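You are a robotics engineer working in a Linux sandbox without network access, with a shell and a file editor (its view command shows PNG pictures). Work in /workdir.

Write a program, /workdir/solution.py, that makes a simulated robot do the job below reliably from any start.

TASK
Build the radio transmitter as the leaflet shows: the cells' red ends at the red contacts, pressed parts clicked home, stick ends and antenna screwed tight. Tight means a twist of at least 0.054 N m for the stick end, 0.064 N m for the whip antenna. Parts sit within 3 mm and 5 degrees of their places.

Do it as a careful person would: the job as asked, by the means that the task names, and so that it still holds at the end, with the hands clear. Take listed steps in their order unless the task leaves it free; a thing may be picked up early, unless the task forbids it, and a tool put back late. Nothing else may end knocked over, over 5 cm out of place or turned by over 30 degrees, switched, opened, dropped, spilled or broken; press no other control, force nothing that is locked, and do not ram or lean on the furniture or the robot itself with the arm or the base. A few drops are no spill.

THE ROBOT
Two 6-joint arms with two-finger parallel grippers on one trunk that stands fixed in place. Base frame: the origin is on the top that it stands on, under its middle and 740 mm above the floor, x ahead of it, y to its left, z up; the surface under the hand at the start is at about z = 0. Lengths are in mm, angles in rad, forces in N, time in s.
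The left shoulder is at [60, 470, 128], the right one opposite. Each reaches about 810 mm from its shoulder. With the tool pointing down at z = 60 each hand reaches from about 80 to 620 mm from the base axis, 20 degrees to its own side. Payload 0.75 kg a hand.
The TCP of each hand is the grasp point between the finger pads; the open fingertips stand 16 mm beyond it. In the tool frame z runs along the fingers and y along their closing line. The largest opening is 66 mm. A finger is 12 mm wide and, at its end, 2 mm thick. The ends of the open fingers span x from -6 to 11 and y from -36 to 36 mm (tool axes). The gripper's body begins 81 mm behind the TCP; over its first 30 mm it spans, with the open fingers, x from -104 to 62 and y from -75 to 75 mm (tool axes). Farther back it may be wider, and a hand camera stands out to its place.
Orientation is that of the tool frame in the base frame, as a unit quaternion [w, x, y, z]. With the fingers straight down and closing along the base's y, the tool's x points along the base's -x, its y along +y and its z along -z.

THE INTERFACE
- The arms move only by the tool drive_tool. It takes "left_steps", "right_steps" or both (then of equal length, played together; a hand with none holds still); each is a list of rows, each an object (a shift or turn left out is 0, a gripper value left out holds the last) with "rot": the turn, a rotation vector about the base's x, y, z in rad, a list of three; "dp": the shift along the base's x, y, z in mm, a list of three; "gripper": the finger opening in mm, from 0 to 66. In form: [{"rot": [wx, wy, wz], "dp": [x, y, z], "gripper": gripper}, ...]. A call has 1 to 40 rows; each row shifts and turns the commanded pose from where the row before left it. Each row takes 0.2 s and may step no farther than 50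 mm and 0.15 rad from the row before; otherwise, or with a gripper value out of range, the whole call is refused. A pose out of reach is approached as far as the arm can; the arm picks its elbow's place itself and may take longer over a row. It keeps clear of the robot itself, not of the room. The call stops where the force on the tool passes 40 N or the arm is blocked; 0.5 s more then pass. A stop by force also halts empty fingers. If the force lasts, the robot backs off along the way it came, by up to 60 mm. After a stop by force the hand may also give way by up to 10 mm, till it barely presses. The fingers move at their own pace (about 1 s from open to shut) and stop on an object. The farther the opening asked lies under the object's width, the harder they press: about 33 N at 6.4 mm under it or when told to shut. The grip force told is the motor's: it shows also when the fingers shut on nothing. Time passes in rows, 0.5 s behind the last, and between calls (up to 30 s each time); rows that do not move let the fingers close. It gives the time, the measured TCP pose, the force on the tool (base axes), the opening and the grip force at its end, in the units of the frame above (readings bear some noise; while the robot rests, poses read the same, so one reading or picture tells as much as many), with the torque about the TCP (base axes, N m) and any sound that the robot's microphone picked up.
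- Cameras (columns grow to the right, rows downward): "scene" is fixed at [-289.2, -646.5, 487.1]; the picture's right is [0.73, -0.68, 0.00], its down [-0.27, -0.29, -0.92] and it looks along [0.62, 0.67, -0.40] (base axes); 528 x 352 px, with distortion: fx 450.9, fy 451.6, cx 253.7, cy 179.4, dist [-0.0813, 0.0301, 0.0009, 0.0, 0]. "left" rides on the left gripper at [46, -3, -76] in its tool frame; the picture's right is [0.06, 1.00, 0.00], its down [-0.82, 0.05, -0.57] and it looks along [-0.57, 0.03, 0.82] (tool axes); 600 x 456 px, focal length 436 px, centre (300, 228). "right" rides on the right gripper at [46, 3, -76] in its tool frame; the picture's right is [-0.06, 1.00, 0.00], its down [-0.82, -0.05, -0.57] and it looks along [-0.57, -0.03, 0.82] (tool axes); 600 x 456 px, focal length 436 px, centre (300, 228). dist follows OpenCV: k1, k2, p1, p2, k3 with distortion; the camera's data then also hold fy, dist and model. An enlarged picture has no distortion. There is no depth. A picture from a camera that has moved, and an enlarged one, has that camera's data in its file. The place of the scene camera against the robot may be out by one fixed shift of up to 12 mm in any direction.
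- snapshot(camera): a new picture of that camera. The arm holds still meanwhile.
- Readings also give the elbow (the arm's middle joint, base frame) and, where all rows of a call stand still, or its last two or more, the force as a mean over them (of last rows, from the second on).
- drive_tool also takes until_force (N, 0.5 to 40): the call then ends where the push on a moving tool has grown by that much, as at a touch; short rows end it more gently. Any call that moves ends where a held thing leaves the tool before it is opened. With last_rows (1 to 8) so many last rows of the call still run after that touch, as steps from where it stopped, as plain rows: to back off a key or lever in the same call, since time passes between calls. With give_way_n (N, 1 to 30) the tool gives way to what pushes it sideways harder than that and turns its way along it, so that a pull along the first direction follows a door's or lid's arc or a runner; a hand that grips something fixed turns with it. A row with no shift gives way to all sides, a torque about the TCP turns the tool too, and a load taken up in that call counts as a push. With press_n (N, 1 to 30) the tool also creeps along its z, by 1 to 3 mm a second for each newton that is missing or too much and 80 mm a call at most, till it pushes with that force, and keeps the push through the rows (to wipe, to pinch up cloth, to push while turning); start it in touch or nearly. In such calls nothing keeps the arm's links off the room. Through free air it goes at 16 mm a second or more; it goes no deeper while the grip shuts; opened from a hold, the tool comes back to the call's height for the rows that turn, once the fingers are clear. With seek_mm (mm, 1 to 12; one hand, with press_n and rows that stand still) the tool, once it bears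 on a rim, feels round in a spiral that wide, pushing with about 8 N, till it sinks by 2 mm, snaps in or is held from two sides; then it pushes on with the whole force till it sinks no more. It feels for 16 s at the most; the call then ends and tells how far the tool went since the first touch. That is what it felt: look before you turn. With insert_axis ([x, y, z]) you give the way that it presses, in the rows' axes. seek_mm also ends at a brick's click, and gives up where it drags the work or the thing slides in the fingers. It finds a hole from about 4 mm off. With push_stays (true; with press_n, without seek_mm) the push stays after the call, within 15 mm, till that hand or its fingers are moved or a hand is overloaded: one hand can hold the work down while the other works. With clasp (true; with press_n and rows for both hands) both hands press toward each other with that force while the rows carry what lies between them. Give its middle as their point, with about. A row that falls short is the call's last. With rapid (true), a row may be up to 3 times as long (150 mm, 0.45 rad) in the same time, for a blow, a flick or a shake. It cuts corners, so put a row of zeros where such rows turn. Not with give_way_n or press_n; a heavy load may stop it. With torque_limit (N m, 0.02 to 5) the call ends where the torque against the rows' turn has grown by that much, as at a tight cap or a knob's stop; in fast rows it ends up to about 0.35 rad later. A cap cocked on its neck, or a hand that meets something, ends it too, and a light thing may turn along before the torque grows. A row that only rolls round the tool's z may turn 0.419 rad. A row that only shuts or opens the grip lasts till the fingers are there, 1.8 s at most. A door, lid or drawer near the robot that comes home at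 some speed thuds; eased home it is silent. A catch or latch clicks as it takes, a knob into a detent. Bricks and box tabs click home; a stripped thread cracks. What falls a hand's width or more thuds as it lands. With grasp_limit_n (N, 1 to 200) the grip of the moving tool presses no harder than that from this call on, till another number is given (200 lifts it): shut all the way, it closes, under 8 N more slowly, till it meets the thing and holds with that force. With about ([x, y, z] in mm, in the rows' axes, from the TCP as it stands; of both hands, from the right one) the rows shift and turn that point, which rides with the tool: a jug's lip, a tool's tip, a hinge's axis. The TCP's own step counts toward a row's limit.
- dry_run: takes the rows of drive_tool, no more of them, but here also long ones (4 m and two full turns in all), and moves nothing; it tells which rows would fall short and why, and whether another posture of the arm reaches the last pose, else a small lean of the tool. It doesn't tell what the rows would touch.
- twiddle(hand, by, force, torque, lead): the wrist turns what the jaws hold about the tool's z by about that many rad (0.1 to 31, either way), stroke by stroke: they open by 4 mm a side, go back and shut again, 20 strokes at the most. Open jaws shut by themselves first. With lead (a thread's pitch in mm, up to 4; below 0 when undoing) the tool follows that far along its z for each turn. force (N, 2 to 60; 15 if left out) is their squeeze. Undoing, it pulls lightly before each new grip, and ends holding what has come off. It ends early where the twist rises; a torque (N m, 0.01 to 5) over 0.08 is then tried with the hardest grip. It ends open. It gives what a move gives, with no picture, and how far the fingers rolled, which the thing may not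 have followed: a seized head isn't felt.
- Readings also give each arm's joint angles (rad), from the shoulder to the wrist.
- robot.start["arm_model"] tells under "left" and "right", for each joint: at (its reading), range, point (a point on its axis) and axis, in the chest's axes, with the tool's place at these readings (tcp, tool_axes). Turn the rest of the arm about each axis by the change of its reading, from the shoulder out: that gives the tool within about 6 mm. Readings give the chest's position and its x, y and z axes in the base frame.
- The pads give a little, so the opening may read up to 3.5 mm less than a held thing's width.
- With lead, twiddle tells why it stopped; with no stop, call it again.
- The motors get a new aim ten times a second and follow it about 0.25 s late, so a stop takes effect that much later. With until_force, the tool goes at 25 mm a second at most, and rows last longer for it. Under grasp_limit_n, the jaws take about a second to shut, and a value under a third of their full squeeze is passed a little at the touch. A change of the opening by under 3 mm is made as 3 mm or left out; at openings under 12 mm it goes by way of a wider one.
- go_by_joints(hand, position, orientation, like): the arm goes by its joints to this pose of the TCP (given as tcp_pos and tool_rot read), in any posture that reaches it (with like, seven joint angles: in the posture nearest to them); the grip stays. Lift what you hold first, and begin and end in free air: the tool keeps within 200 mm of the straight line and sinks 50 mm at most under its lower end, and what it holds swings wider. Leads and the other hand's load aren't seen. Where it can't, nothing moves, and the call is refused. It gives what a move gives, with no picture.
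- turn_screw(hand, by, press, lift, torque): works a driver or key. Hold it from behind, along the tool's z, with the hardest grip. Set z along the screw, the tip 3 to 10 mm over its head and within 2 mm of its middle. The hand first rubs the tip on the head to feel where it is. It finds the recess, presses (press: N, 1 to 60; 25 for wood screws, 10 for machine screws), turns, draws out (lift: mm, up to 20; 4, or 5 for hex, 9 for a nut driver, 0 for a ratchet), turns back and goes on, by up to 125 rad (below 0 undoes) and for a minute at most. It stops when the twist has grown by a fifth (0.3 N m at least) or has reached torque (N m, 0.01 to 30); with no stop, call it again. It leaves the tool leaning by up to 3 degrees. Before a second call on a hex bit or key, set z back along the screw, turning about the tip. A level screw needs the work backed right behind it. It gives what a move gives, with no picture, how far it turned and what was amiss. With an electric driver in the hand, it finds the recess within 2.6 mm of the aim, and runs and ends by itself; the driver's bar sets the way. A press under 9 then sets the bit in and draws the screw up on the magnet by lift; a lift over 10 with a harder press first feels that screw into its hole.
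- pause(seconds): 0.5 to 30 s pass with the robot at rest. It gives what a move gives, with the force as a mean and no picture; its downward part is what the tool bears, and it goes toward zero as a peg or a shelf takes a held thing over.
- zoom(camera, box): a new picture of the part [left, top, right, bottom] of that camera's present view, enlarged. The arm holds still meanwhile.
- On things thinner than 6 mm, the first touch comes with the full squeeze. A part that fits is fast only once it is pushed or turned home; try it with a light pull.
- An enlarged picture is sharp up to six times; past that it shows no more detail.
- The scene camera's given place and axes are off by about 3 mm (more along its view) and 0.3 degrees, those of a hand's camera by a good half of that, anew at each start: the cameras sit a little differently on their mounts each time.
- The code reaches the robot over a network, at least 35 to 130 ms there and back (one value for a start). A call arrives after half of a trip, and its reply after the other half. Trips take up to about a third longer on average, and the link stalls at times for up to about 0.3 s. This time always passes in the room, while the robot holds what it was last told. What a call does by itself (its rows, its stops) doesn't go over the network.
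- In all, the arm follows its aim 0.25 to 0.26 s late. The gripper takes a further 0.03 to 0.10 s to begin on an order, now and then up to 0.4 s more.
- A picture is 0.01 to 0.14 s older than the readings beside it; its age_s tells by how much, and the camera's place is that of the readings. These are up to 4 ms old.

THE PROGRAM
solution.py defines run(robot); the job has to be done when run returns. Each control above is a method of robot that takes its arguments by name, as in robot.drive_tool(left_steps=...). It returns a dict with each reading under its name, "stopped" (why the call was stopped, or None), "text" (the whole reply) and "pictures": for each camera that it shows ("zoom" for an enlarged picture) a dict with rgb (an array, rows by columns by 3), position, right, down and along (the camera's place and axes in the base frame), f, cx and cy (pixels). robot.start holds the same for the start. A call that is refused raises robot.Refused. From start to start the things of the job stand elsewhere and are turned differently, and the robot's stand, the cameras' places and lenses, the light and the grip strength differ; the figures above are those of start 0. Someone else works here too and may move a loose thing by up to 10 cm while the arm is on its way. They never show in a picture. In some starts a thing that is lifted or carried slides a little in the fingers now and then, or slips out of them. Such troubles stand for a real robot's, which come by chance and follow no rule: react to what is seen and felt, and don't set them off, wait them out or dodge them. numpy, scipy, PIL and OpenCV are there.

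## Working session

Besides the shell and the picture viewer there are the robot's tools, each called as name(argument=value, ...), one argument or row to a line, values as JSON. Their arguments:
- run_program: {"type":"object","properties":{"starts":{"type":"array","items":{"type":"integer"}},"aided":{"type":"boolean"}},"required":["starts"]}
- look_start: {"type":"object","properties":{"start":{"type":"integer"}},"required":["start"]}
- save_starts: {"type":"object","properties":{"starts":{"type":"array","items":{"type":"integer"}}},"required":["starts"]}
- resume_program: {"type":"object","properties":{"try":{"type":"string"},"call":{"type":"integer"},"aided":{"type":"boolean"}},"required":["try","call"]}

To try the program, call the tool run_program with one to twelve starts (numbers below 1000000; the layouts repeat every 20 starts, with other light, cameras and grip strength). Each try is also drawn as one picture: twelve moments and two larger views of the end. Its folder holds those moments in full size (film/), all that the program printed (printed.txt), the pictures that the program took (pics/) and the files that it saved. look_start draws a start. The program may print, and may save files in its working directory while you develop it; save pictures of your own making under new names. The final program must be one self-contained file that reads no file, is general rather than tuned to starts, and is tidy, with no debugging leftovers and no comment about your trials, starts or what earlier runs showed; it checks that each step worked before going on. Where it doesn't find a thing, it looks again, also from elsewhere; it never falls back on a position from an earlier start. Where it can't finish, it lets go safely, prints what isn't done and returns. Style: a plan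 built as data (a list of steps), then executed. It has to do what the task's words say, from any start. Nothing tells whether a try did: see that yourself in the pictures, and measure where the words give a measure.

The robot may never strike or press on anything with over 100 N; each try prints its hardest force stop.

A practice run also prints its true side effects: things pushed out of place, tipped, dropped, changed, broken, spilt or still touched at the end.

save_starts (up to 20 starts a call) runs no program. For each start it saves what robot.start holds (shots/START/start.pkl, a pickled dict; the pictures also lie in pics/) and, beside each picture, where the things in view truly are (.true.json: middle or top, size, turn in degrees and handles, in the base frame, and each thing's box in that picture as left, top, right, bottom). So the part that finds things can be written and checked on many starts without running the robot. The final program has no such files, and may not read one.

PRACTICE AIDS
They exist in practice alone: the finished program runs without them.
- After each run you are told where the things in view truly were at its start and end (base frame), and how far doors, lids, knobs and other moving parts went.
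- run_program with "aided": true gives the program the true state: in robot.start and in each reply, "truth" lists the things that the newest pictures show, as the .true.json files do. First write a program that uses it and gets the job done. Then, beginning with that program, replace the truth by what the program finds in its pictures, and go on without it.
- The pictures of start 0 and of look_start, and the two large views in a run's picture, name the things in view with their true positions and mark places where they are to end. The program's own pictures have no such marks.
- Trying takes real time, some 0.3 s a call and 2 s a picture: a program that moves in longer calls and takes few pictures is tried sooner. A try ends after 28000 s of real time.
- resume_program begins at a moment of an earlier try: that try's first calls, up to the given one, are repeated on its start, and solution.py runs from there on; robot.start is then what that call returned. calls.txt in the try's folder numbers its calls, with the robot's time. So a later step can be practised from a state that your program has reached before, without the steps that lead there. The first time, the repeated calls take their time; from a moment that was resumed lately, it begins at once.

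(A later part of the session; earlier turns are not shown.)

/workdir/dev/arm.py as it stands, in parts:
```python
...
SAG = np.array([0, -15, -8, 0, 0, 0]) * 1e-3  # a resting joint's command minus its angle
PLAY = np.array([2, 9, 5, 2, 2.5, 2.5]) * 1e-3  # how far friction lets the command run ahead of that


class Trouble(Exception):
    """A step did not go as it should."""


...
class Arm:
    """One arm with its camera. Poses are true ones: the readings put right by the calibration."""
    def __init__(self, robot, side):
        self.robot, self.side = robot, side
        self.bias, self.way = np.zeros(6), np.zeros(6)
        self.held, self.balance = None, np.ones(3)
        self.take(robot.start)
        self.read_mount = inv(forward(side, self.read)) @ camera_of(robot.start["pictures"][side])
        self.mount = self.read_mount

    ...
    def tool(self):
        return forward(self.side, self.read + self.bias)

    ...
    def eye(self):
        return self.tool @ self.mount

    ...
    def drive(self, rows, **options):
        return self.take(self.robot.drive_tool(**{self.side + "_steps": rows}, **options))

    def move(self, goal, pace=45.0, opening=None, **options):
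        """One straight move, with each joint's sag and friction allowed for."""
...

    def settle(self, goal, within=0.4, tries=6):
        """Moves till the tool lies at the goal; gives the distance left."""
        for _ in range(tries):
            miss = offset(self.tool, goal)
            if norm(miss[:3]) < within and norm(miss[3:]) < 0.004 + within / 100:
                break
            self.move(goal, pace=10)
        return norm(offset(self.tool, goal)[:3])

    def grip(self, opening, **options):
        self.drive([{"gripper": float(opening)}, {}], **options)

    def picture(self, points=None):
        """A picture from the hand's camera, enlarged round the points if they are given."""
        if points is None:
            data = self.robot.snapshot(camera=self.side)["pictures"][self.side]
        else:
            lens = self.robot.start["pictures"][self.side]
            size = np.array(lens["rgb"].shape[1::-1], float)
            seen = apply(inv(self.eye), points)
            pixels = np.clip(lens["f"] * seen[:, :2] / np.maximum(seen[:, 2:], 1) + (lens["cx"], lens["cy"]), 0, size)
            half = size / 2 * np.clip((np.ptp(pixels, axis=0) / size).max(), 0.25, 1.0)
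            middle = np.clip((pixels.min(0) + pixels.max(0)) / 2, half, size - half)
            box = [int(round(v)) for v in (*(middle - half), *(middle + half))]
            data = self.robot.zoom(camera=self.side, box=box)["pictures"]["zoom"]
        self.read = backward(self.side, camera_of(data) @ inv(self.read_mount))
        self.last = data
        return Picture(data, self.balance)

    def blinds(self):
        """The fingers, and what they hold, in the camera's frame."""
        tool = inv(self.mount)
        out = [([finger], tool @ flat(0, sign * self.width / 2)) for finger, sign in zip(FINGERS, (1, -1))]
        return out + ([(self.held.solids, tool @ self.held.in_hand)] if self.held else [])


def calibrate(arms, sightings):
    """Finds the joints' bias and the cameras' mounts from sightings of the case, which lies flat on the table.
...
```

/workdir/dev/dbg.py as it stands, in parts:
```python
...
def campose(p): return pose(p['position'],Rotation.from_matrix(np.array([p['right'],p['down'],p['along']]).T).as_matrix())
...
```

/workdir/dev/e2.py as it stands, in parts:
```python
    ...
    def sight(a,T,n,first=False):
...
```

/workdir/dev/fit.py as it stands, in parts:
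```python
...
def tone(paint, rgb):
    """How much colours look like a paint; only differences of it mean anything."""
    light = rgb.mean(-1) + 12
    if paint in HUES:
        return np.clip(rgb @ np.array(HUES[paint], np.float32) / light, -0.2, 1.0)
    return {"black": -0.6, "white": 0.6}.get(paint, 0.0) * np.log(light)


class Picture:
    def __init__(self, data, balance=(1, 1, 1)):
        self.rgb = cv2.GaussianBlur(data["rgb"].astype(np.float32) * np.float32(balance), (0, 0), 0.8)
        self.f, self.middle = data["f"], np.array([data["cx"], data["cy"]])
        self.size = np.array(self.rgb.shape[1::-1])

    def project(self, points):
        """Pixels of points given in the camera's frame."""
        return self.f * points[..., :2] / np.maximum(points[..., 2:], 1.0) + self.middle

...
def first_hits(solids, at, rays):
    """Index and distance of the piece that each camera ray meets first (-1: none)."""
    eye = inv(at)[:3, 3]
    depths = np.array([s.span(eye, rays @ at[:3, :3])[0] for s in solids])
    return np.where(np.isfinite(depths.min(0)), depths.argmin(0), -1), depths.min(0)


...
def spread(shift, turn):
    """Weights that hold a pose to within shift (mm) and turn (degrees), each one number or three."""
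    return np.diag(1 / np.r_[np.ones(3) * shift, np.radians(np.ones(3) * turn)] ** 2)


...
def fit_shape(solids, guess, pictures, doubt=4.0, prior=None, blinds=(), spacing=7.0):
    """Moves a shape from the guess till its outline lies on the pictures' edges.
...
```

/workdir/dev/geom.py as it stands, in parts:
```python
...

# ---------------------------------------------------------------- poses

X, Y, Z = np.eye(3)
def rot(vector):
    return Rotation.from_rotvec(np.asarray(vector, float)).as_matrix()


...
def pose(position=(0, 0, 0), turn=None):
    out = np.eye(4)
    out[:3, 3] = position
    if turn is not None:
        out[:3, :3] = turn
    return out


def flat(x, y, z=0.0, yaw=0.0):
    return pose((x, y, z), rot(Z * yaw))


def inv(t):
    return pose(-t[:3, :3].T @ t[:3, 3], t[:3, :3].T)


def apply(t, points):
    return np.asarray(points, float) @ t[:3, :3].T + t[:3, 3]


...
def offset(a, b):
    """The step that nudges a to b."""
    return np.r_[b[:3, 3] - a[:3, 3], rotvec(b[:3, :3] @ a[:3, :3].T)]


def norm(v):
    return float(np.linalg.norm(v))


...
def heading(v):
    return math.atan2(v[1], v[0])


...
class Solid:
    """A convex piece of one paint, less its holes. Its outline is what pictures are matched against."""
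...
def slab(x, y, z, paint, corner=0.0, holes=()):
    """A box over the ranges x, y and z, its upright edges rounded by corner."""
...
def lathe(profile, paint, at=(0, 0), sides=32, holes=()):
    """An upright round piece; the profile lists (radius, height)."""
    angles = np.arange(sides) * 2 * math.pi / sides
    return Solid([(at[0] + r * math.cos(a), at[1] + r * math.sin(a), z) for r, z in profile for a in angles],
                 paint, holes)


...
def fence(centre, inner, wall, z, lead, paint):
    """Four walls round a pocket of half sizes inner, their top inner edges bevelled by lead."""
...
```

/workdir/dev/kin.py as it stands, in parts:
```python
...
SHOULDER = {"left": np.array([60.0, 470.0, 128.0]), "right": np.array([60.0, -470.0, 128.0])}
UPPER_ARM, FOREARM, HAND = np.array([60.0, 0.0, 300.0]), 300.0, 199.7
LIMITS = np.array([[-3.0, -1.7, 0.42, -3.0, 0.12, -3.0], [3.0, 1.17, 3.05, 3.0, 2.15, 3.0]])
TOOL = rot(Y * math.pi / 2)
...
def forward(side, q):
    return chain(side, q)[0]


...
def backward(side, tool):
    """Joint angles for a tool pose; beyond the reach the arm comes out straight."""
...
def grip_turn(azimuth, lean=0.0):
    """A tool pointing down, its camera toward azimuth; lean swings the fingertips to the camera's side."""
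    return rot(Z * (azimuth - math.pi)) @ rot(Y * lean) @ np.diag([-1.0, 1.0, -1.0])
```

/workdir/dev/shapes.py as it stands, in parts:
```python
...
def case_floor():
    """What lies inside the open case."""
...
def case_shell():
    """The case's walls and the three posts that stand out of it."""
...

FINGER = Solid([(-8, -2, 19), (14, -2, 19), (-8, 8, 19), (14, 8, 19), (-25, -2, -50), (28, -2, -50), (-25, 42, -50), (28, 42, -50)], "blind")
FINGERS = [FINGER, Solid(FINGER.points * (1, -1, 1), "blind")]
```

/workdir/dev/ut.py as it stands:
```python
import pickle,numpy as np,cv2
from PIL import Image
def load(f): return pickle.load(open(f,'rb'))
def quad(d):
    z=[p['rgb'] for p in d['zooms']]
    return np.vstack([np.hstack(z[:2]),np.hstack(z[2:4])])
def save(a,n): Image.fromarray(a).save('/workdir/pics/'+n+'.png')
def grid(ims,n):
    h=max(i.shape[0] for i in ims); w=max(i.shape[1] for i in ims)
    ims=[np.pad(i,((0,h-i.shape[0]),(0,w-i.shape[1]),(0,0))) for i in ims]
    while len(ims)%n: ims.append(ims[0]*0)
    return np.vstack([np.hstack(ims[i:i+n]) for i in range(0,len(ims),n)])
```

View /workdir/pics/a.png

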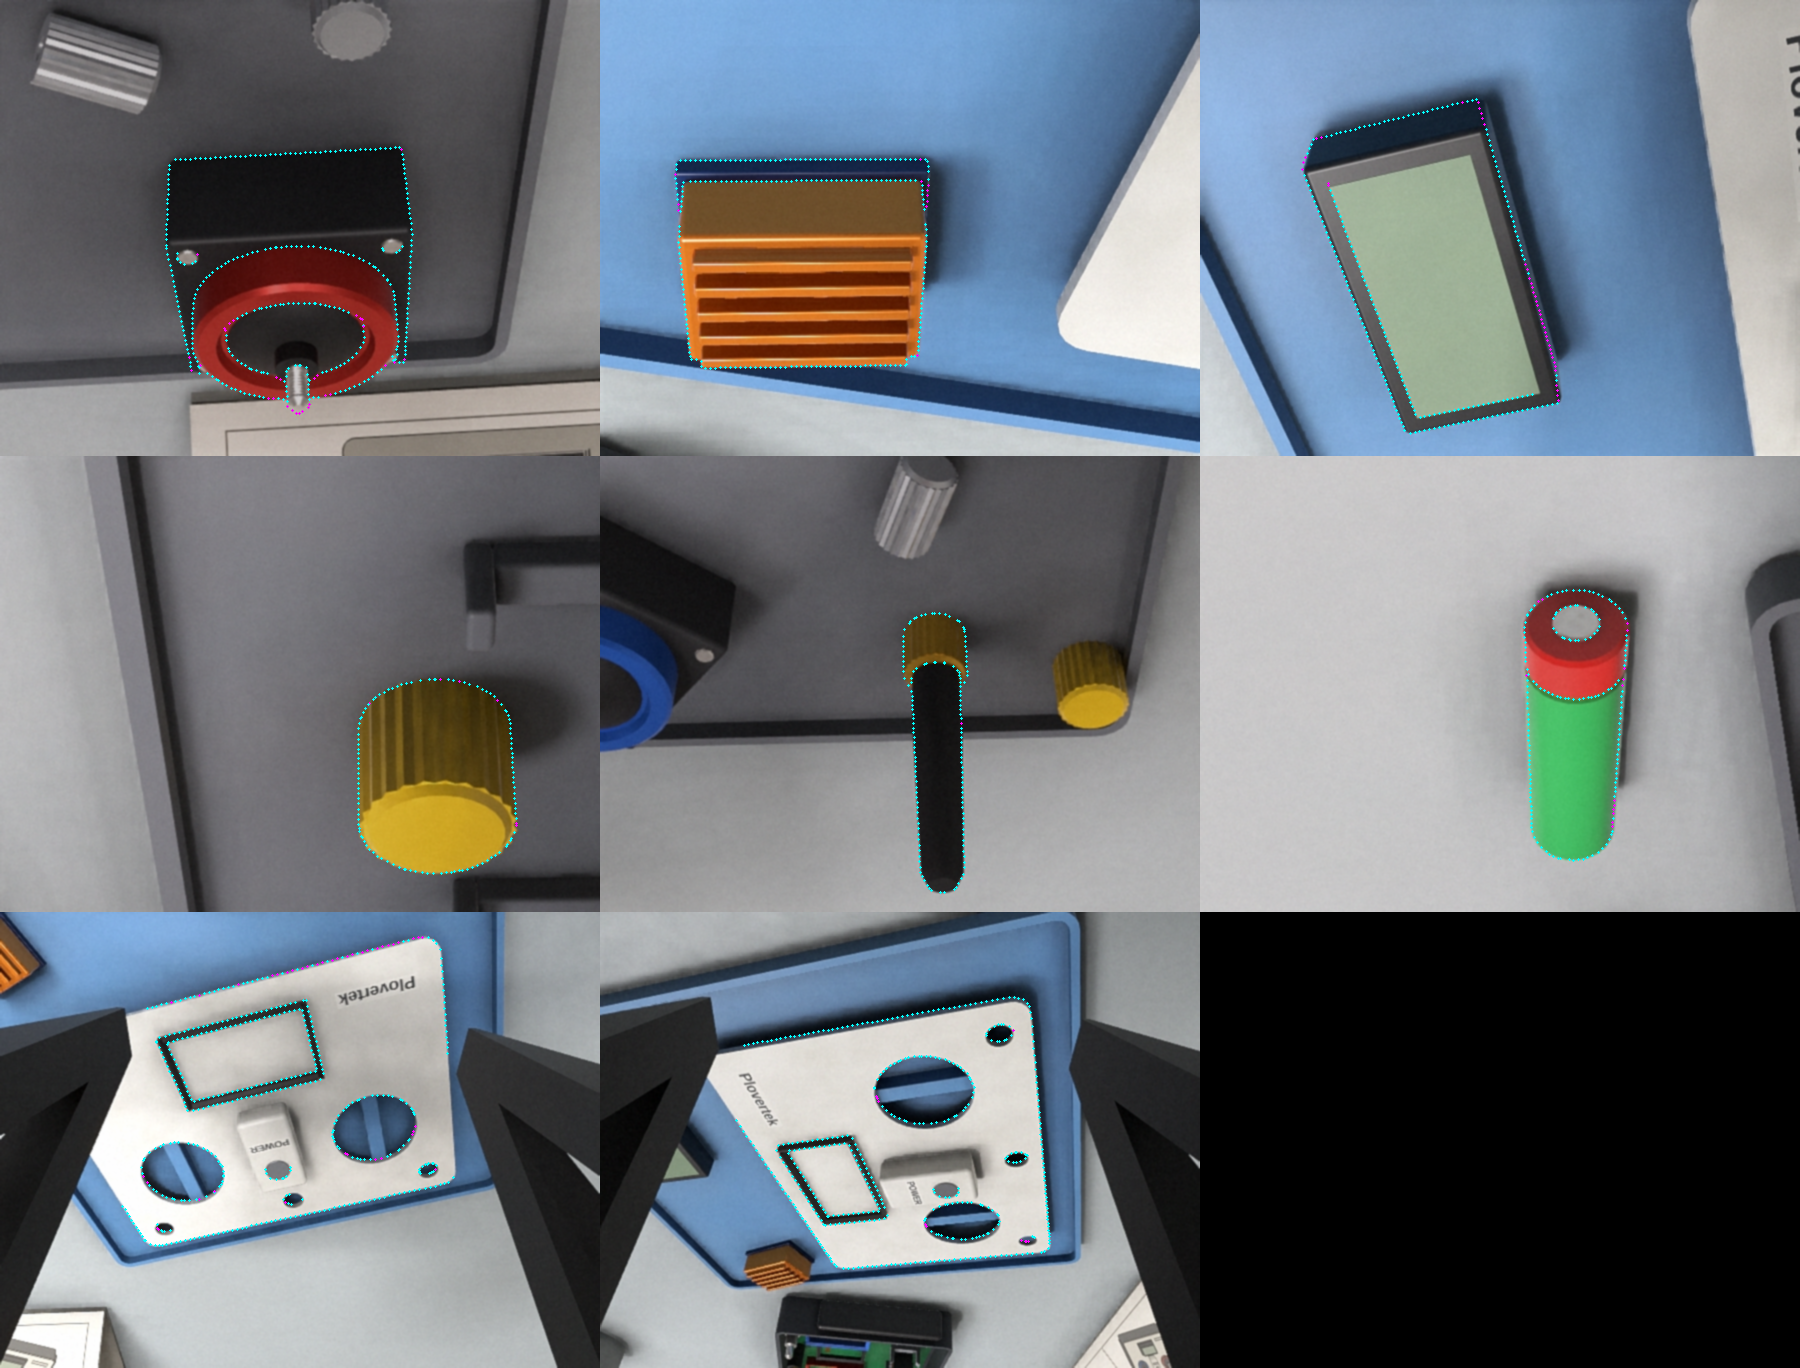

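```bash
cd /workdir/dev; python3 - <<'E'
s=open('shapes.py').read()
s=s[:s.index('FINGER = ')]+'''def gimbal_shape(paint):
    ring = lathe([(20.2, 20.8), (20.2, 29.6), (19, 30.8)], paint, sides=48,
                 holes=[lathe([(15.95, 20.8), (15.95, 30.8)], paint, sides=48)])
    return [slab((-22.9, 22.9), (-22.9, 22.9), (0, 20.8), "black", 0.6), ring,
            lathe([(13.5, 20.8), (13.5, 28.6), (9.5, 30.8), (4.5, 32.6)], "black"),
            lathe([(4.5, 28), (4.5, 35.6)], "black", sides=16),
            lathe([(2.05, 35.6), (2.05, 43.1), (0.85, 44.3)], "steel", sides=16),
            *(lathe([(1.9, 20), (1.9, 21.5)], "white", (x, y), 16) for x in (-19.2, 19.2) for y in (-19.2, 19.2))]


def plate_shape():
    holes = [lathe([(r, 0), (r, 3.1)], "white", at, 48 if r > 10 else 24)
             for r, at in ((20.9, (-50, 20)), (20.9, (50, 20)), (5.15, (-74, 54)), (5.15, (74, 54)), (5.55, (0, 54)))]
    return [slab((-88, 88), (-66, 66), (0, 3.1), "white", 7.1, holes), slab((-11, 11), (-9, 33), (3.1, 16.2), "white", 3),
            lathe([(6, 15), (6, 16.25)], "black", (0, 20)), *fence((0, -36), (29.5, 15.5), 2.6, (3.1, 6.85), (1.5, 2.5), "black")]


MODULE = [slab((-13.07, 13.07), (-17.05, 17.05), (3.3, 14.5), "orange", 0.5), slab((-14.05, 14.05), (-18, 18), (0, 3.3), "blue"),
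          *(slab((x - 0.95, x + 0.95), (-15.05, 15.05), (14.5, 17.75), "orange") for x in range(-10, 11, 5))]
SCREEN = [slab((-29, 29), (-14.9, 14.9), (0, 11.5), "black", 0.3), slab((-25.15, 25.15), (-11.55, 11.55), (11, 11.9), "green")]
CELL = [lathe([(8.1, -32.4), (8.87, -31.6), (8.87, 22.3)], "green", sides=40),
        lathe([(9, 22.3), (9, 31.4), (8.2, 32.2)], "red", sides=40),
        lathe([(4.1, 32.2), (4.1, 32.5)], "white", sides=24), lathe([(7.2, -32.5), (7.2, -31.4)], "white")]
KNOB = [lathe([(8.27, 0), (8.5, 0.6), (8.5, 13.5), (8.27, 14.1), (7.2, 15.1)], "yellow", sides=48)]
STICK = [lathe([(5.8, 0), (6, 0.5), (6, 18.5), (5.8, 19), (4.9, 20)], "steel", sides=40)]
ANTENNA = [lathe([(7.3, 0), (7.65, 0.6), (7.65, 13.25), (7.3, 13.85)], "yellow", sides=40),
           lathe([(5.87, 13.85), (4.65, 65.5), (3, 69)], "black")]
FINGER = Solid([(8.1, 0.3, 16), (-2.1, 0.3, 16), (8.1, 1.9, 16), (-2.1, 1.9, 16), (24, 0.3, -60), (-15, 0.3, -60),
                (28, 19, -60), (-15, 19, -60)], "black")
FINGERS = [FINGER, Solid(FINGER.points * (1, -1, 1), "black")]
'''
open('shapes.py','w').write(s)
s=open('fit.py').read()
s=s.replace('def __init__(self, data, balance=(1, 1, 1)):','def __init__(self, data):').replace(' * np.float32(balance)','')
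open('fit.py','w').write(s)
s=open('arm.py').read()
s=s.replace("self.held, self.balance = None, np.ones(3)","self.held = None").replace("Picture(data, self.balance)","Picture(data)")
s=s.replace("""        out = [([finger], tool @ flat(0, sign * self.width / 2)) for finger, sign in zip(FINGERS, (1, -1))]""","""        out = [([finger], tool @ flat(0, sign * (self.width / 2 - 1.5), 1.5)) for finger, sign in zip(FINGERS, (1, -1))]""")
open('arm.py','w').write(s)
E
cat > find.py <<'E'
from arm import *

# ---------------------------------------------------------------- finding things


class View:
    """A hand camera's picture, with the place it was taken from and what stands in its way."""

    def __init__(self, arm, points=None):
        self.picture = arm.picture(points)
        self.read, self.eye, self.blinds = arm.read, arm.eye, arm.blinds()

    def colours(self, points):
        """The colours at points in the room, and whether those are in sight."""
        seen = apply(inv(self.eye), points)
        pixels = self.picture.project(seen)
        clear = np.all((pixels > 1) & (pixels < self.picture.size - 1), axis=-1) & (seen[..., 2] > 20)
        rays = self.picture.rays(pixels[clear])
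        free = np.ones(len(rays), bool)
        for solids, at in self.blinds:
            free &= first_hits(solids, at, rays)[0] < 0
        clear[clear] = free
        return self.picture.colours(pixels), clear

    def fit(self, solids, guess, doubt, shift, turn, spacing=7.0, blinds=()):
        """Fits a shape whose pose is thought to be within shift and turn (room axes) of the guess."""
        back = inv(self.eye)
        axes = np.kron(np.eye(2), back[:3, :3])
        found = fit_shape(solids, back @ guess, [self.picture], doubt, (back @ guess, axes @ spread(shift, turn) @ axes.T),
                          self.blinds + [(others, back @ at) for others, at in blinds], spacing)
        found.place = self.eye @ found.at
        return found


def ground_grid(centre, half, pitch, z):
    x, y = np.meshgrid(*(c + pitch * np.arange(-int(half / pitch), int(half / pitch) + 1) for c in centre[:2]))
    return np.dstack([x, y, np.full_like(x, z)])


def stencil(solids, rest):
    """A resting shape seen from above, a pixel to the mm: a mask for each paint, its surround, and its height."""
    corners = apply(rest, np.vstack([s.points for s in solids]))
    grid = ground_grid((0, 0), np.linalg.norm(corners[:, :2], axis=1).max() + 8, 1.0, 0.0)
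    rays = grid.reshape(-1, 3) - 5000 * Z
    hits, depths = first_hits(solids, pose(-5000 * Z) @ rest, rays / np.linalg.norm(rays, axis=1, keepdims=True))
    paints = np.array([s.paint for s in solids] + ["none"])[hits].reshape(grid.shape[:2])
    window = cv2.dilate(np.uint8(paints != "none"), cv2.getStructuringElement(cv2.MORPH_ELLIPSE, (13, 13))) > 0
    masks = {p: paints == p for p in np.unique(paints) if p not in ("none", "blind", "grey")}
    masks = {p: m for p, m in masks.items() if m.sum() > 0.025 * window.sum()}
    return masks, window, float(np.median(5000 - depths[hits >= 0]))


def spots(views, solids, rest, period, count=4):
    """Where a shape lying as `rest` may be in the views: (score, pose, view), the best first.

    period: the turn after which the shape looks the same, 0 if it is round.
    """
    masks, window, height = stencil(solids, rest)
    pitch = 3.0 if len(window) > 150 else 1.5
    middle, size = (len(window) - 1) / 2, int(len(window) / pitch) // 2 * 2 + 1
    yaws = np.arange(0, period - 0.01, math.radians(10 if len(window) > 60 else 22.5)) if period else [0.0]
    kernels = []
    for yaw in yaws:
        turn = pitch * rot(-Z * yaw)[:2, :2]
        warp = np.c_[turn, middle - turn @ [size // 2, size // 2]]
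        kernels.append({p: cv2.warpAffine(cv2.GaussianBlur(np.float32(m / m.sum() - (window & ~m) / (window & ~m).sum()),
                                                           (0, 0), 1.0), warp, (size, size),
                                          flags=cv2.WARP_INVERSE_MAP | cv2.INTER_LINEAR) * pitch ** 2
                        for p, m in masks.items()})
    found = []
    for view in views:
        drop = view.eye[2, 3] - height
        grid = ground_grid(view.eye[:3, 3] + view.eye[:3, 2] * drop / -view.eye[2, 2], 0.68 * drop, pitch, height + 3)
        colours, clear = view.colours(grid)
        if clear.sum() < 100:
            continue
        tones = {p: tone("white" if p == "steel" else p, colours) for p in masks}
        tones = {p: np.float32(np.where(clear, t, np.median(t[clear]))) for p, t in tones.items()}
        scores = np.array([np.mean([np.tanh(cv2.filter2D(tones[p], -1, k) / 0.3) for p, k in kernel.items()], axis=0)
                           for kernel in kernels])
        best = scores.max(0) * clear
        for row, column in np.argwhere((best >= cv2.dilate(best, np.ones((11, 11)))) & (best > 0.08)):
            at = flat(*grid[row, column, :2], 3, yaws[scores[:, row, column].argmax()]) @ rest
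            found.append((float(best[row, column]), at, view))
    kept = []
    for spot in sorted(found, key=lambda s: -s[0]):
        if len(kept) < count and all(norm(spot[1][:2, 3] - other[1][:2, 3]) > 12 for other in kept):
            kept.append(spot)
    return kept
E
cat > t_case.py <<'E'
from find import *
from dbg import *
import glob,time
np.set_printoptions(precision=2,suppress=True,linewidth=200)
def mkview(data,eye,mount,width=66):
    v=View.__new__(View); v.picture=Picture(data); v.eye=eye; v.blinds=[([f],inv(mount)@flat(0,s*(width/2-1.5),1.5)) for f,s in zip(FINGERS,(1,-1))]; return v
if __name__=='__main__':
    D=load('../runs/008_start0/shots.pkl'); CASE=case_floor()+case_shell()
    import json
    for f in sorted(glob.glob('../runs/008_start0/pics/*.json'))[:40]:
        j=json.load(open(f))
        if j.get('f')!=436: continue
        j['rgb']=np.array(Image.open(f[:-5]+'.png').convert('RGB')); side='left' if 'left' in f else 'right'
        v=mkview(j,campose(j),D['cal'][side][1]); t=time.time(); S=spots([v],CASE,np.eye(4),2*math.pi,2); t1=time.time()-t
        if not S: print(f[-14:],'none'); continue
        g=pose(-3*Z)@S[0][1]; out=[]
        for dz in(0,-12,12):
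            r=v.fit(CASE,pose(Z*dz)@g,8,15,5,10); out.append(round(r.share,2))
        print(f[-14:],[round(s[0],2) for s in S],g[:2,3],round(math.degrees(heading(g[:3,0]))),out,round(t1,2),round(time.time()-t,2))
E
python3 t_case.py
```

```text
/000_left.json [0.14, 0.13] [328.65 188.15] -70 [0.11, 0.18, 0.11] 0.44 0.55
000_right.json [0.24, 0.23] [ 379.76 -266.54] -90 [0.08, 0.12, 0.07] 0.38 0.49
/003_left.json [0.74, 0.38] [264.76  21.12] 90 [0.69, 0.69, 0.69] 0.37 0.53
/006_left.json [0.72, 0.36] [264.35  32.8 ] 80 [0.75, 0.75, 0.75] 0.29 0.44
/008_left.json [0.72, 0.4] [262.7   25.81] 90 [0.84, 0.84, 0.84] 0.27 0.42
/011_left.json [0.74, 0.45] [266.69  24.73] 80 [0.78, 0.78, 0.78] 0.21 0.39
/014_left.json [0.7, 0.41] [267.01  27.19] 80 [0.62, 0.35, 0.64] 0.24 0.42
/017_left.json [0.24, 0.22] [269.51  89.55] 90 [0.13, 0.16, 0.2] 0.28 0.38
/024_left.json [0.18, 0.16] [220.07 291.04] -170 [0.05, 0.06, 0.07] 0.26 0.37
034_right.json [0.73, 0.31] [282.6   23.13] 80 [0.74, 0.74, 0.74] 0.2 0.35
036_right.json [0.57, 0.33] [279.1   18.54] 80 [0.72, 0.61, 0.72] 0.2 0.32
039_right.json [0.76, 0.36] [284.76  19.21] 80 [0.75, 0.57, 0.75] 0.21 0.37
041_right.json [0.66, 0.49] [277.83  23.19] 80 [0.61, 0.61, 0.69] 0.21 0.38
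044_right.json [0.28, 0.24] [ 380.37 -286.12] -90 [0.06, 0.05, 0.07] 0.25 0.35
051_right.json [0.26, 0.19] [ 366.95 -252.32] -90 [0.08, 0.14, 0.11] 0.25 0.35
/079_left.json [0.18, 0.18] [270.01  29.67] 90 [0.16, 0.14, 0.19] 0.18 0.38
/082_left.json [0.21, 0.18] [320.61  53.45] 180 [0.07, 0.05, 0.05] 0.22 0.37
/094_left.json [0.61, 0.44] [199.11 -10.64] 180 [0.53, 0.53, 0.53] 0.18 0.35
/096_left.json [0.4, 0.26] [200.91 -11.08] 180 [0.51, 0.24, 0.52] 0.18 0.35
/099_left.json [0.49, 0.35] [202.07  -9.7 ] 180 [0.52, 0.4, 0.24] 0.18 0.35
/101_left.json [0.36, 0.33] [202.71 -10.57] 180 [0.56, 0.56, 0.56] 0.25 0.42
/104_left.json [0.65, 0.4] [201.09  -7.62] 180 [0.58, 0.57, 0.58] 0.19 0.34
/107_left.json [0.61, 0.36] [204.44 -14.96] 180 [0.36, 0.31, 0.47] 0.21 0.37
```

```bash
cd /workdir/dev; python3 - <<'E'
s=open('kin.py').read()
s=s.replace('LIMITS = np.array([[-3.0, -1.7, 0.42, -3.0, 0.12, -3.0], [3.0, 1.17, 3.05, 3.0, 2.15, 3.0]])','LIMITS = np.array([[-1.335, -1.7, 0.42, -3.0, 0.12, -3.05], [1.335, 1.17, 3.05, 3.0, 2.15, 3.05]])')
open('kin.py','w').write(s)
s=open('arm.py').read()
a=s.index('    def settle('); b=s.index('    def grip(')
s=s[:a]+'''    def shift(self, step, rows=1, **options):
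        """A plain shift of the command, for short ways."""
        before = self.read
        reply = self.drive([{"dp": list(np.asarray(step, float) / rows)}] * rows + [{}], **options)
        self.way = np.where(np.abs(self.read - before) > 2e-3, np.sign(self.read - before), self.way)
        return reply

    def lowest(self, tool):
        """How far the hand, with what it holds, reaches below the TCP."""
        points = [HAND_CORNERS] + ([apply(self.held.in_hand, self.held.corners)] if self.held else [])
        return float(-(np.vstack(points) @ tool[2, :3]).min())

    def travel(self, goal, floor=85.0, opening=None):
        """Goes to the goal: up, across with the hand above the floor height, and down."""
        here = self.tool
        if norm(offset(here, goal)[:2]) > 12 or norm(offset(here, goal)[3:]) > 0.15:
            ends = [pose(Z * max(0.0, floor + self.lowest(t) - t[2, 3])) @ t for t in (here, goal)]
            if ends[0][2, 3] > here[2, 3] + 5:
                self.move(ends[0], pace=25)
            if ends[1][2, 3] > goal[2, 3] + 5:
                self.move(ends[1], opening=opening)
        reply = self.move(goal, pace=30 if self.held else 45, opening=opening)
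        note("travel short", self.side, reply["stopped"], offset(self.tool, goal)) if reply["stopped"] or "reach" in reply["text"] else None  # dev
        if reply["stopped"] or norm(offset(self.tool, goal)[:3]) > 25:
            raise Trouble("the %s hand was held up on its way" % self.side)

    def comfort(self, tool):
        """How well a pose suits the arm: joints off their limits, the wrist away from the far side, a short way."""
        corners = apply(tool, HAND_CORNERS)
        beyond = max(0.0, float((corners[:, 0] - 0.4 * corners[:, 2]).max()) - 395)
        margin = self.margin(tool)
        roll = abs(backward(self.side, tool)[5] - self.read[5])
        return min(margin, 0.2) - (margin < 0) - 0.005 * beyond - 0.008 * roll

    def gaze(self, point, distance, rolls=np.linspace(-2.75, 2.75, 12), lean=0.6):
        """The most comfortable pose in which the camera looks at the point; lean 0.6 looks straight down."""
        options = []
        for roll in rolls:
            turn = grip_turn(heading(SHOULDER[self.side] - point) + roll, lean)
            options.append(pose(point - turn @ (self.mount[:3, 2] * distance + self.mount[:3, 3]), turn))
        return max(options, key=self.comfort)

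'''+s[b:]
s=s.replace('''class Trouble(''','''HAND_CORNERS = np.array([(x, y, z) for x in (-104, 62) for y in (-75, 75) for z in (-81, -130)]
                        + [(x, y, 16) for x in (-3, 9) for y in (-36, 36)], float)


class Trouble(''').replace("ahead of that\n\n\nHAND","ahead of that\nHAND")
open('arm.py','w').write(s)
E
cat > bench.py <<'E'
from find import *

# ---------------------------------------------------------------- knowing the bench

CASE_FLOOR, CASE_SHELL = case_floor(), case_shell()


class Bench:
    """The two arms and what is known of the case and of the table round it."""

    def __init__(self, robot):
        self.arms = self.left, self.right = Arm(robot, "left"), Arm(robot, "right")
        self.case, self.stand, self.sightings = None, 0, []
        self.views, self.busy = [], None
        self.solids = CASE_FLOOR + CASE_SHELL

    def use(self, arm):
        """Clears the other arm out of the way."""
        if self.busy is not arm:
            self.park(self.left if arm is self.right else self.right)
            self.busy = arm
        return arm

    def park(self, arm):
        sign = 1 if arm is self.left else -1
        arm.travel(pose((260, 440 * sign, 200), grip_turn(math.pi)), floor=125)

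    def search_case(self, arm):
        """Looks down from high up, at one place after another, till it sees the case."""
        places = [(290, 20), (250, -40), (250, 90), (370, 60), (370, -50), (180, 20), (290, -170), (290, 200)]
        for x, y in ([self.case[:2, 3]] if self.case is not None else []) + places:
            for height in (300, 230):
                goal = max((arm.gaze(np.array([x, y, 10.0]), height, lean=lean) for lean in (0.6, 0.45)), key=arm.comfort)
                if arm.margin(goal) < 0:
                    break
                arm.travel(goal, opening=66)
                view = View(arm)
                candidates = spots([view], self.solids, np.eye(4), 2 * math.pi, 2)
                for score, at, _ in candidates:
                    found = max((view.fit(self.solids, pose(Z * dz) @ at, 8, 15, 5, 10) for dz in (-3, -15, 9)),
                                key=lambda f: f.share)
                    note("case?", arm.side, score, found.share, found.count, found.place[:3, 3])  # dev
                    if found.share > 0.5 and found.count > 100:
                        return view, found
                if not candidates or candidates[0][0] < 0.3:
                    break
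                x, y = candidates[0][1][:2, 3]
        raise Trouble("the case is not to be seen")

    def learn(self, arm, view, found):
        self.sightings.append((arm, view.read, found, self.stand))
        self.case = calibrate(self.arms, self.sightings)[self.stand]

    def study_case(self, arm, angles):
        """Calibrates the arm on the case, seen with the wrist at the given rolls and leans."""
        self.use(arm)
        known = any(s[0] is arm and s[3] == self.stand for s in self.sightings)
        if not known:
            self.learn(arm, *self.search_case(arm))
        for roll, lean in angles:
            goal = arm.gaze(self.case[:3, 3] + 10 * Z, 200, roll + np.linspace(-0.45, 0.45, 7), lean)
            if arm.margin(goal) > 0.01:
                arm.travel(goal)
                view = View(arm)
                found = view.fit(self.solids, self.case, 5, 15, 5)
                note("study", arm.side, roll, lean, found.share, found.count, offset(self.case, found.place) * DEG)  # dev
                if found.share > 0.5 and found.count > 80:
                    self.learn(arm, view, found)

    def survey(self, arm):
        """Pictures of the arm's side of the table from above."""
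        self.use(arm)
        sign = 1 if arm is self.left else -1
        self.views = [v for v in self.views if v.arm is not arm]
        places = [(200, 110), (370, 110), (380, 240), (200, 240), (230, 370), (390, 370)]
        for x, y in places:
            arm.travel(arm.gaze(np.array([x, sign * y, 0.0]), 280), opening=66)
            self.views.append(View(arm))
E
python3 - <<'E'
s=open('find.py').read()
s=s.replace('''        self.read, self.eye, self.blinds = arm.read, arm.eye, arm.blinds()
''','''        self.arm, self.read, self.blinds = arm, arm.read, arm.blinds()
        self.data = arm.last  # dev
        VIEWS.append(self)  # dev

    @property
    def eye(self):
        return forward(self.arm.side, self.read + self.arm.bias) @ self.arm.mount
''')
open('find.py','w').write(s)
s=open('arm.py').read()
s=s.replace("        self.last = data\n","        self.last = data  # dev\n")
open('arm.py','w').write(s)
s=open('geom.py').read()
s=s.replace("# ---------------------------------------------------------------- poses\n","""import pickle, time, traceback  # dev
np.set_printoptions(precision=2, suppress=True, linewidth=200)  # dev
LOG, VIEWS, DEG = [], [], np.array([1, 1, 1, 57.3, 57.3, 57.3])  # dev
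def note(*a):  # dev
    if not LOG: return  # dev
    print(*[round(x, 2) if isinstance(x, float) else x for x in a], file=LOG[0], flush=True)  # dev
# ---------------------------------------------------------------- poses
""")
open('geom.py','w').write(s)
E
cat > mk.sh <<'E'
#!/bin/bash
# joins modules into solution.py
cd /workdir/dev; cat "$@" | grep -v -E '^from (geom|fit|kin|arm|shapes|find|bench|parts|job|work) import' > ../solution.py
E
cat > e4.py <<'E'
def run(robot):
    LOG.append(open('log.txt','w')); b=Bench(robot); t=time.time(); F=[]
    for a in b.arms: b.study_case(a,[(1.5,.5),(-1.5,.5),(0,.1)])
    note('first',b.case[:3,3],heading(b.case[:3,0])*57.3,[np.degrees(a.bias) for a in b.arms])
    for a in b.arms[::-1]:
        b.study_case(a,[(2.4,.1),(-2.4,.1),(1.1,0),(-1.1,0),(2.3,.6),(-2.3,.6)]); b.survey(a)
        sg=1 if a is b.left else -1
        a.travel(pose((330,sg*500,110),grip_turn(math.pi,.5)))
        for w in(66,44,22):
            a.grip(w); pics=[]
            a.picture(); pics.append(a.last)
            for s in(-1,1): a.picture(apply(a.tool,[(-12,s*w/2-8,22),(15,s*w/2+8,-10)])); pics.append(a.last)
            F.append((a.side,a.width,pics))
        a.grip(66)
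    note('last',b.case[:3,3],heading(b.case[:3,0])*57.3,[np.degrees(a.bias) for a in b.arms],[offset(a.read_mount,a.mount)*DEG for a in b.arms],time.time()-t)
    pickle.dump(dict(views=[(v.arm.side,v.data,v.eye) for v in b.views],F=F,cal={a.side:(a.bias,a.mount,a.read_mount) for a in b.arms},case=b.case,truth=robot.start['truth'],
       sight=[(s[0].side,s[1],s[2].at,s[2].weights) for s in b.sightings]),open('shots.pkl','wb'))
E
./mk.sh geom.py kin.py fit.py shapes.py arm.py find.py bench.py e4.py
```

```text
(no output)
```

run_program(
  starts=[2,4,5,8],
  aided=true,
)

```text
start 2: the program ran to its end; ended at 107 s after 86 calls; force stops 0; side effects: none; picture: runs/013_start2/film.png
truly, at the start (base frame, mm): transmitter case middle [202.0, -57.0, 22.0], turned -34.0 degrees; red gimbal middle [341.0, -201.0, 28.0], turned -78.0 degrees; blue gimbal middle [357.0, -280.0, 28.0], turned -78.0 degrees; face plate middle [304.0, 304.0, 18.0], turned 36.0 degrees; screen middle [183.0, 196.0, 12.0], turned 124.0 degrees; radio module middle [223.0, 120.0, 14.0], turned 164.0 degrees; stick end middle [328.0, -166.0, 11.0], turned -85.0 degrees; trim knob middle [430.0, -425.0, 8.0], turned 95.0 degrees; round cell middle [183.0, -214.0, 15.0], turned -132.0 degrees; stick end middle [245.0, -192.0, 11.0], turned -6.0 degrees; trim knob middle [256.0, -338.0, 13.0], turned 59.0 degrees; round cell middle [202.0, -356.0, 14.0], turned -68.0 degrees; whip antenna middle [371.0, -344.0, 40.0], turned -78.0 degrees; gimbal tray middle [286.0, -280.0, 8.0], turned -78.0 degrees; face plate tray middle [274.0, 212.0, 7.0], turned -76.0 degrees; transmitter leaflet middle [557.0, -11.0, 133.0], turned -91.0 degrees
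truly, at the end (base frame, mm): transmitter case middle [202.0, -57.0, 22.0], turned -34.0 degrees; red gimbal middle [341.0, -201.0, 28.0], turned -78.0 degrees; blue gimbal middle [357.0, -280.0, 28.0], turned -78.0 degrees; face plate middle [304.0, 304.0, 18.0], turned 36.0 degrees; screen middle [183.0, 196.0, 12.0], turned 124.0 degrees; radio module middle [223.0, 120.0, 14.0], turned 164.0 degrees; trim knob middle [430.0, -425.0, 8.0], turned 95.0 degrees; round cell middle [183.0, -214.0, 15.0], turned -132.0 degrees; stick end middle [245.0, -192.0, 11.0], turned -6.0 degrees; trim knob middle [256.0, -338.0, 13.0], turned 59.0 degrees; round cell middle [202.0, -356.0, 14.0], turned -68.0 degrees; whip antenna middle [371.0, -344.0, 40.0], turned -78.0 degrees; gimbal tray middle [286.0, -280.0, 8.0], turned -78.0 degrees; face plate tray middle [274.0, 212.0, 7.0], turned -76.0 degrees

start 4: the program ran to its end; ended at 126 s after 85 calls; force stops 0; side effects: none; picture: runs/013_start4/film.png
truly, at the start (base frame, mm): transmitter case middle [346.0, 99.0, 22.0], turned -88.0 degrees; red gimbal middle [377.0, -127.0, 28.0], turned 87.0 degrees; blue gimbal middle [402.0, -213.0, 28.0], turned -93.0 degrees; face plate middle [398.0, 345.0, 19.0], turned -86.0 degrees; screen middle [274.0, 374.0, 12.0], turned -119.0 degrees; radio module middle [289.0, 288.0, 14.0], turned -86.0 degrees; stick end middle [298.0, -106.0, 11.0], turned -2.0 degrees; trim knob middle [285.0, -161.0, 13.0], turned -40.0 degrees; round cell middle [144.0, -122.0, 9.0], turned -113.0 degrees; stick end middle [359.0, -200.0, 11.0], turned 85.0 degrees; trim knob middle [423.0, -153.0, 13.0], turned 73.0 degrees; round cell middle [222.0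, -362.0, 9.0], turned -180.0 degrees; whip antenna middle [399.0, -279.0, 40.0], turned -93.0 degrees; gimbal tray middle [333.0, -196.0, 8.0], turned -93.0 degrees; transmitter leaflet middle [620.0, 109.0, 133.0], turned -90.0 degrees; face plate tray middle [362.0, 343.0, 7.0], turned -86.0 degrees
truly, at the end (base frame, mm): transmitter case middle [346.0, 99.0, 22.0], turned -88.0 degrees; red gimbal middle [377.0, -127.0, 28.0], turned 87.0 degrees; blue gimbal middle [402.0, -213.0, 28.0], turned -93.0 degrees; face plate middle [398.0, 345.0, 19.0], turned -86.0 degrees; screen middle [274.0, 374.0, 12.0], turned -119.0 degrees; radio module middle [289.0, 288.0, 14.0], turned -86.0 degrees; stick end middle [298.0, -106.0, 11.0], turned -2.0 degrees; trim knob middle [285.0, -161.0, 13.0], turned -40.0 degrees; round cell middle [144.0, -122.0, 9.0], turned -113.0 degrees; stick end middle [359.0, -200.0, 11.0], turned 85.0 degrees; trim knob middle [423.0, -153.0, 13.0], turned 73.0 degrees; round cell middle [222.0, -362.0, 9.0], turned -180.0 degrees; whip antenna middle [399.0, -279.0, 40.0], turned -93.0 degrees; face plate tray middle [362.0, 343.0, 7.0], turned -86.0 degrees; gimbal tray middle [333.0, -196.0, 8.0], turned -93.0 degrees

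start 5: the program ran to its end; ended at 159 s after 99 calls; force stops 0; side effects: none; picture: runs/013_start5/film.png
truly, at the start (base frame, mm): transmitter case middle [286.0, 13.0, 22.0], turned 88.0 degrees; red gimbal middle [240.0, -171.0, 28.0], turned 101.0 degrees; blue gimbal middle [313.0, -167.0, 28.0], turned 108.0 degrees; face plate middle [354.0, 318.0, 19.0], turned 95.0 degrees; screen middle [191.0, 285.0, 12.0], turned -118.0 degrees; radio module middle [268.0, 182.0, 14.0], turned 3.0 degrees; stick end middle [252.0, -268.0, 12.0], turned 120.0 degrees; trim knob middle [383.0, -209.0, 13.0], turned 41.0 degrees; round cell middle [170.0, -202.0, 9.0], turned -180.0 degrees; stick end middle [300.0, -285.0, 12.0], turned -114.0 degrees; trim knob middle [168.0, -336.0, 8.0], turned 150.0 degrees; round cell middle [170.0, -281.0, 9.0], turned -164.0 degrees; whip antenna middle [399.0, -174.0, 40.0], turned 0.0 degrees; transmitter leaflet middle [562.0, 17.0, 133.0], turned -87.0 degrees; gimbal tray middle [319.0, -244.0, 8.0], turned 0.0 degrees; face plate tray middle [280.0, 256.0, 7.0], turned -84.0 degrees
truly, at the end (base frame, mm): transmitter case middle [286.0, 13.0, 22.0], turned 88.0 degrees; red gimbal middle [240.0, -171.0, 28.0], turned 101.0 degrees; blue gimbal middle [313.0, -167.0, 28.0], turned 108.0 degrees; face plate middle [354.0, 318.0, 19.0], turned 95.0 degrees; screen middle [191.0, 285.0, 12.0], turned -118.0 degrees; radio module middle [268.0, 182.0, 14.0], turned 3.0 degrees; stick end middle [252.0, -268.0, 12.0], turned 120.0 degrees; trim knob middle [383.0, -209.0, 13.0], turned 41.0 degrees; round cell middle [170.0, -202.0, 9.0], turned -180.0 degrees; stick end middle [300.0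, -285.0, 12.0], turned -114.0 degrees; trim knob middle [168.0, -336.0, 8.0], turned 150.0 degrees; round cell middle [170.0, -281.0, 9.0], turned -164.0 degrees; whip antenna middle [399.0, -174.0, 40.0], turned 0.0 degrees; face plate tray middle [280.0, 256.0, 7.0], turned -84.0 degrees; gimbal tray middle [319.0, -244.0, 8.0], turned 0.0 degrees

start 8: the program ran to its end; ended at 159 s after 102 calls; force stops 0; side effects: none; picture: runs/013_start8/film.png
truly, at the start (base frame, mm): transmitter case middle [265.0, 18.0, 22.0], turned -73.0 degrees; red gimbal middle [370.0, -179.0, 28.0], turned -90.0 degrees; blue gimbal middle [377.0, -250.0, 28.0], turned -139.0 degrees; face plate middle [352.0, 331.0, 20.0], turned 161.0 degrees; screen middle [198.0, 319.0, 12.0], turned -115.0 degrees; radio module middle [217.0, 202.0, 14.0], turned 55.0 degrees; stick end middle [228.0, -118.0, 6.0], turned 97.0 degrees; trim knob middle [203.0, -157.0, 13.0], turned 13.0 degrees; round cell middle [227.0, -193.0, 19.0], turned -90.0 degrees; stick end middle [258.0, -231.0, 12.0], turned -120.0 degrees; trim knob middle [270.0, -187.0, 13.0], turned 10.0 degrees; round cell middle [108.0, -267.0, 9.0], turned 90.0 degrees; whip antenna middle [370.0, -325.0, 40.0], turned -90.0 degrees; gimbal tray middle [300.0, -245.0, 8.0], turned -90.0 degrees; transmitter leaflet middle [549.0, -79.0, 133.0], turned -90.0 degrees; face plate tray middle [285.0, 278.0, 7.0], turned -98.0 degrees
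truly, at the end (base frame, mm): transmitter case middle [265.0, 18.0, 22.0], turned -73.0 degrees; red gimbal middle [370.0, -179.0, 28.0], turned -90.0 degrees; blue gimbal middle [377.0, -250.0, 28.0], turned -139.0 degrees; face plate middle [352.0, 331.0, 20.0], turned 161.0 degrees; screen middle [198.0, 319.0, 12.0], turned -115.0 degrees; radio module middle [217.0, 202.0, 14.0], turned 55.0 degrees; stick end middle [228.0, -118.0, 6.0], turned 97.0 degrees; trim knob middle [203.0, -157.0, 13.0], turned 13.0 degrees; round cell middle [227.0, -193.0, 19.0], turned -90.0 degrees; stick end middle [258.0, -231.0, 12.0], turned -120.0 degrees; trim knob middle [270.0, -187.0, 13.0], turned 10.0 degrees; round cell middle [108.0, -267.0, 9.0], turned 90.0 degrees; face plate tray middle [285.0, 278.0, 7.0], turned -98.0 degrees; gimbal tray middle [300.0, -245.0, 8.0], turned -90.0 degrees
```

```bash
cd /workdir; cat runs/013_start2/log.txt | cut -c1-250; for d in runs/01[4-6]*; do grep -v ^study $d/log.txt | cut -c1-330; grep ^study $d/log.txt | awk '{printf "%s ",$5}'; echo; done
```

```text
case? left 0.55 0.89 231 [200.69 -66.08   5.15]
study left 1.5 0.5 0.79 549 [-3.75  3.07 -0.93 -0.63  0.58  0.07]
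study left 0 0.1 0.83 501 [ 2.89 -0.13 -0.43  0.07 -0.01 -0.26]
case? right 0.73 0.88 355 [204.74 -46.95  -7.2 ]
study right -1.5 0.5 0.68 567 [ 0.04  0.14 -0.51 -0.01 -0.48  0.1 ]
study right 0 0.1 0.88 463 [-2.09  3.87  0.68  0.35 -0.45 -0.32]
first [193.95 -55.41  -0.32] -34.62 [array([-0.61, -0.14,  0.52,  0.9 ,  1.26,  1.34]), array([-0.22, -0.37,  0.04,  0.59,  2.89, -3.04])]
study right 2.4 0.1 0.8 508 [-0.4  -1.17 -0.14  0.04 -0.31 -0.01]
study right -2.4 0.1 0.85 509 [-0.03 -0.12 -0.58  0.1  -0.06 -0.12]
study right 1.1 0 0.85 561 [ 0.11  0.27 -0.21  0.14 -0.09 -0.05]
study right -2.3 0.6 0.69 588 [-0.18  0.05  0.05 -0.16  0.    0.01]
study left -2.4 0.1 0.84 590 [-0.25  0.    0.15  0.15  0.18 -0.08]
study left -1.1 0 0.88 502 [ 0.13 -0.1   0.72  0.11 -0.14  0.02]
study left 2.3 0.6 0.74 519 [-0.19 -0.34  0.15 -0.13  0.13  0.09]
last [194.69 -55.98  -0.24] -34.65 [array([-0.56, -0.02,  0.35,  0.92,  1.25,  1.37]), array([-0.33, -0.12, -0.02,  0.67,  2.87, -3.17])] [array([-0.63, -1.17, -0.16, -0.02, -0.02,  0.05]), array([ 2.97, -1.53, -2.36, -0.15, -0.02,  0.02])] 57.21
grep: runs/01[4-6]*/log.txt: No such file or directory
grep: runs/01[4-6]*/log.txt: No such file or directory
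```

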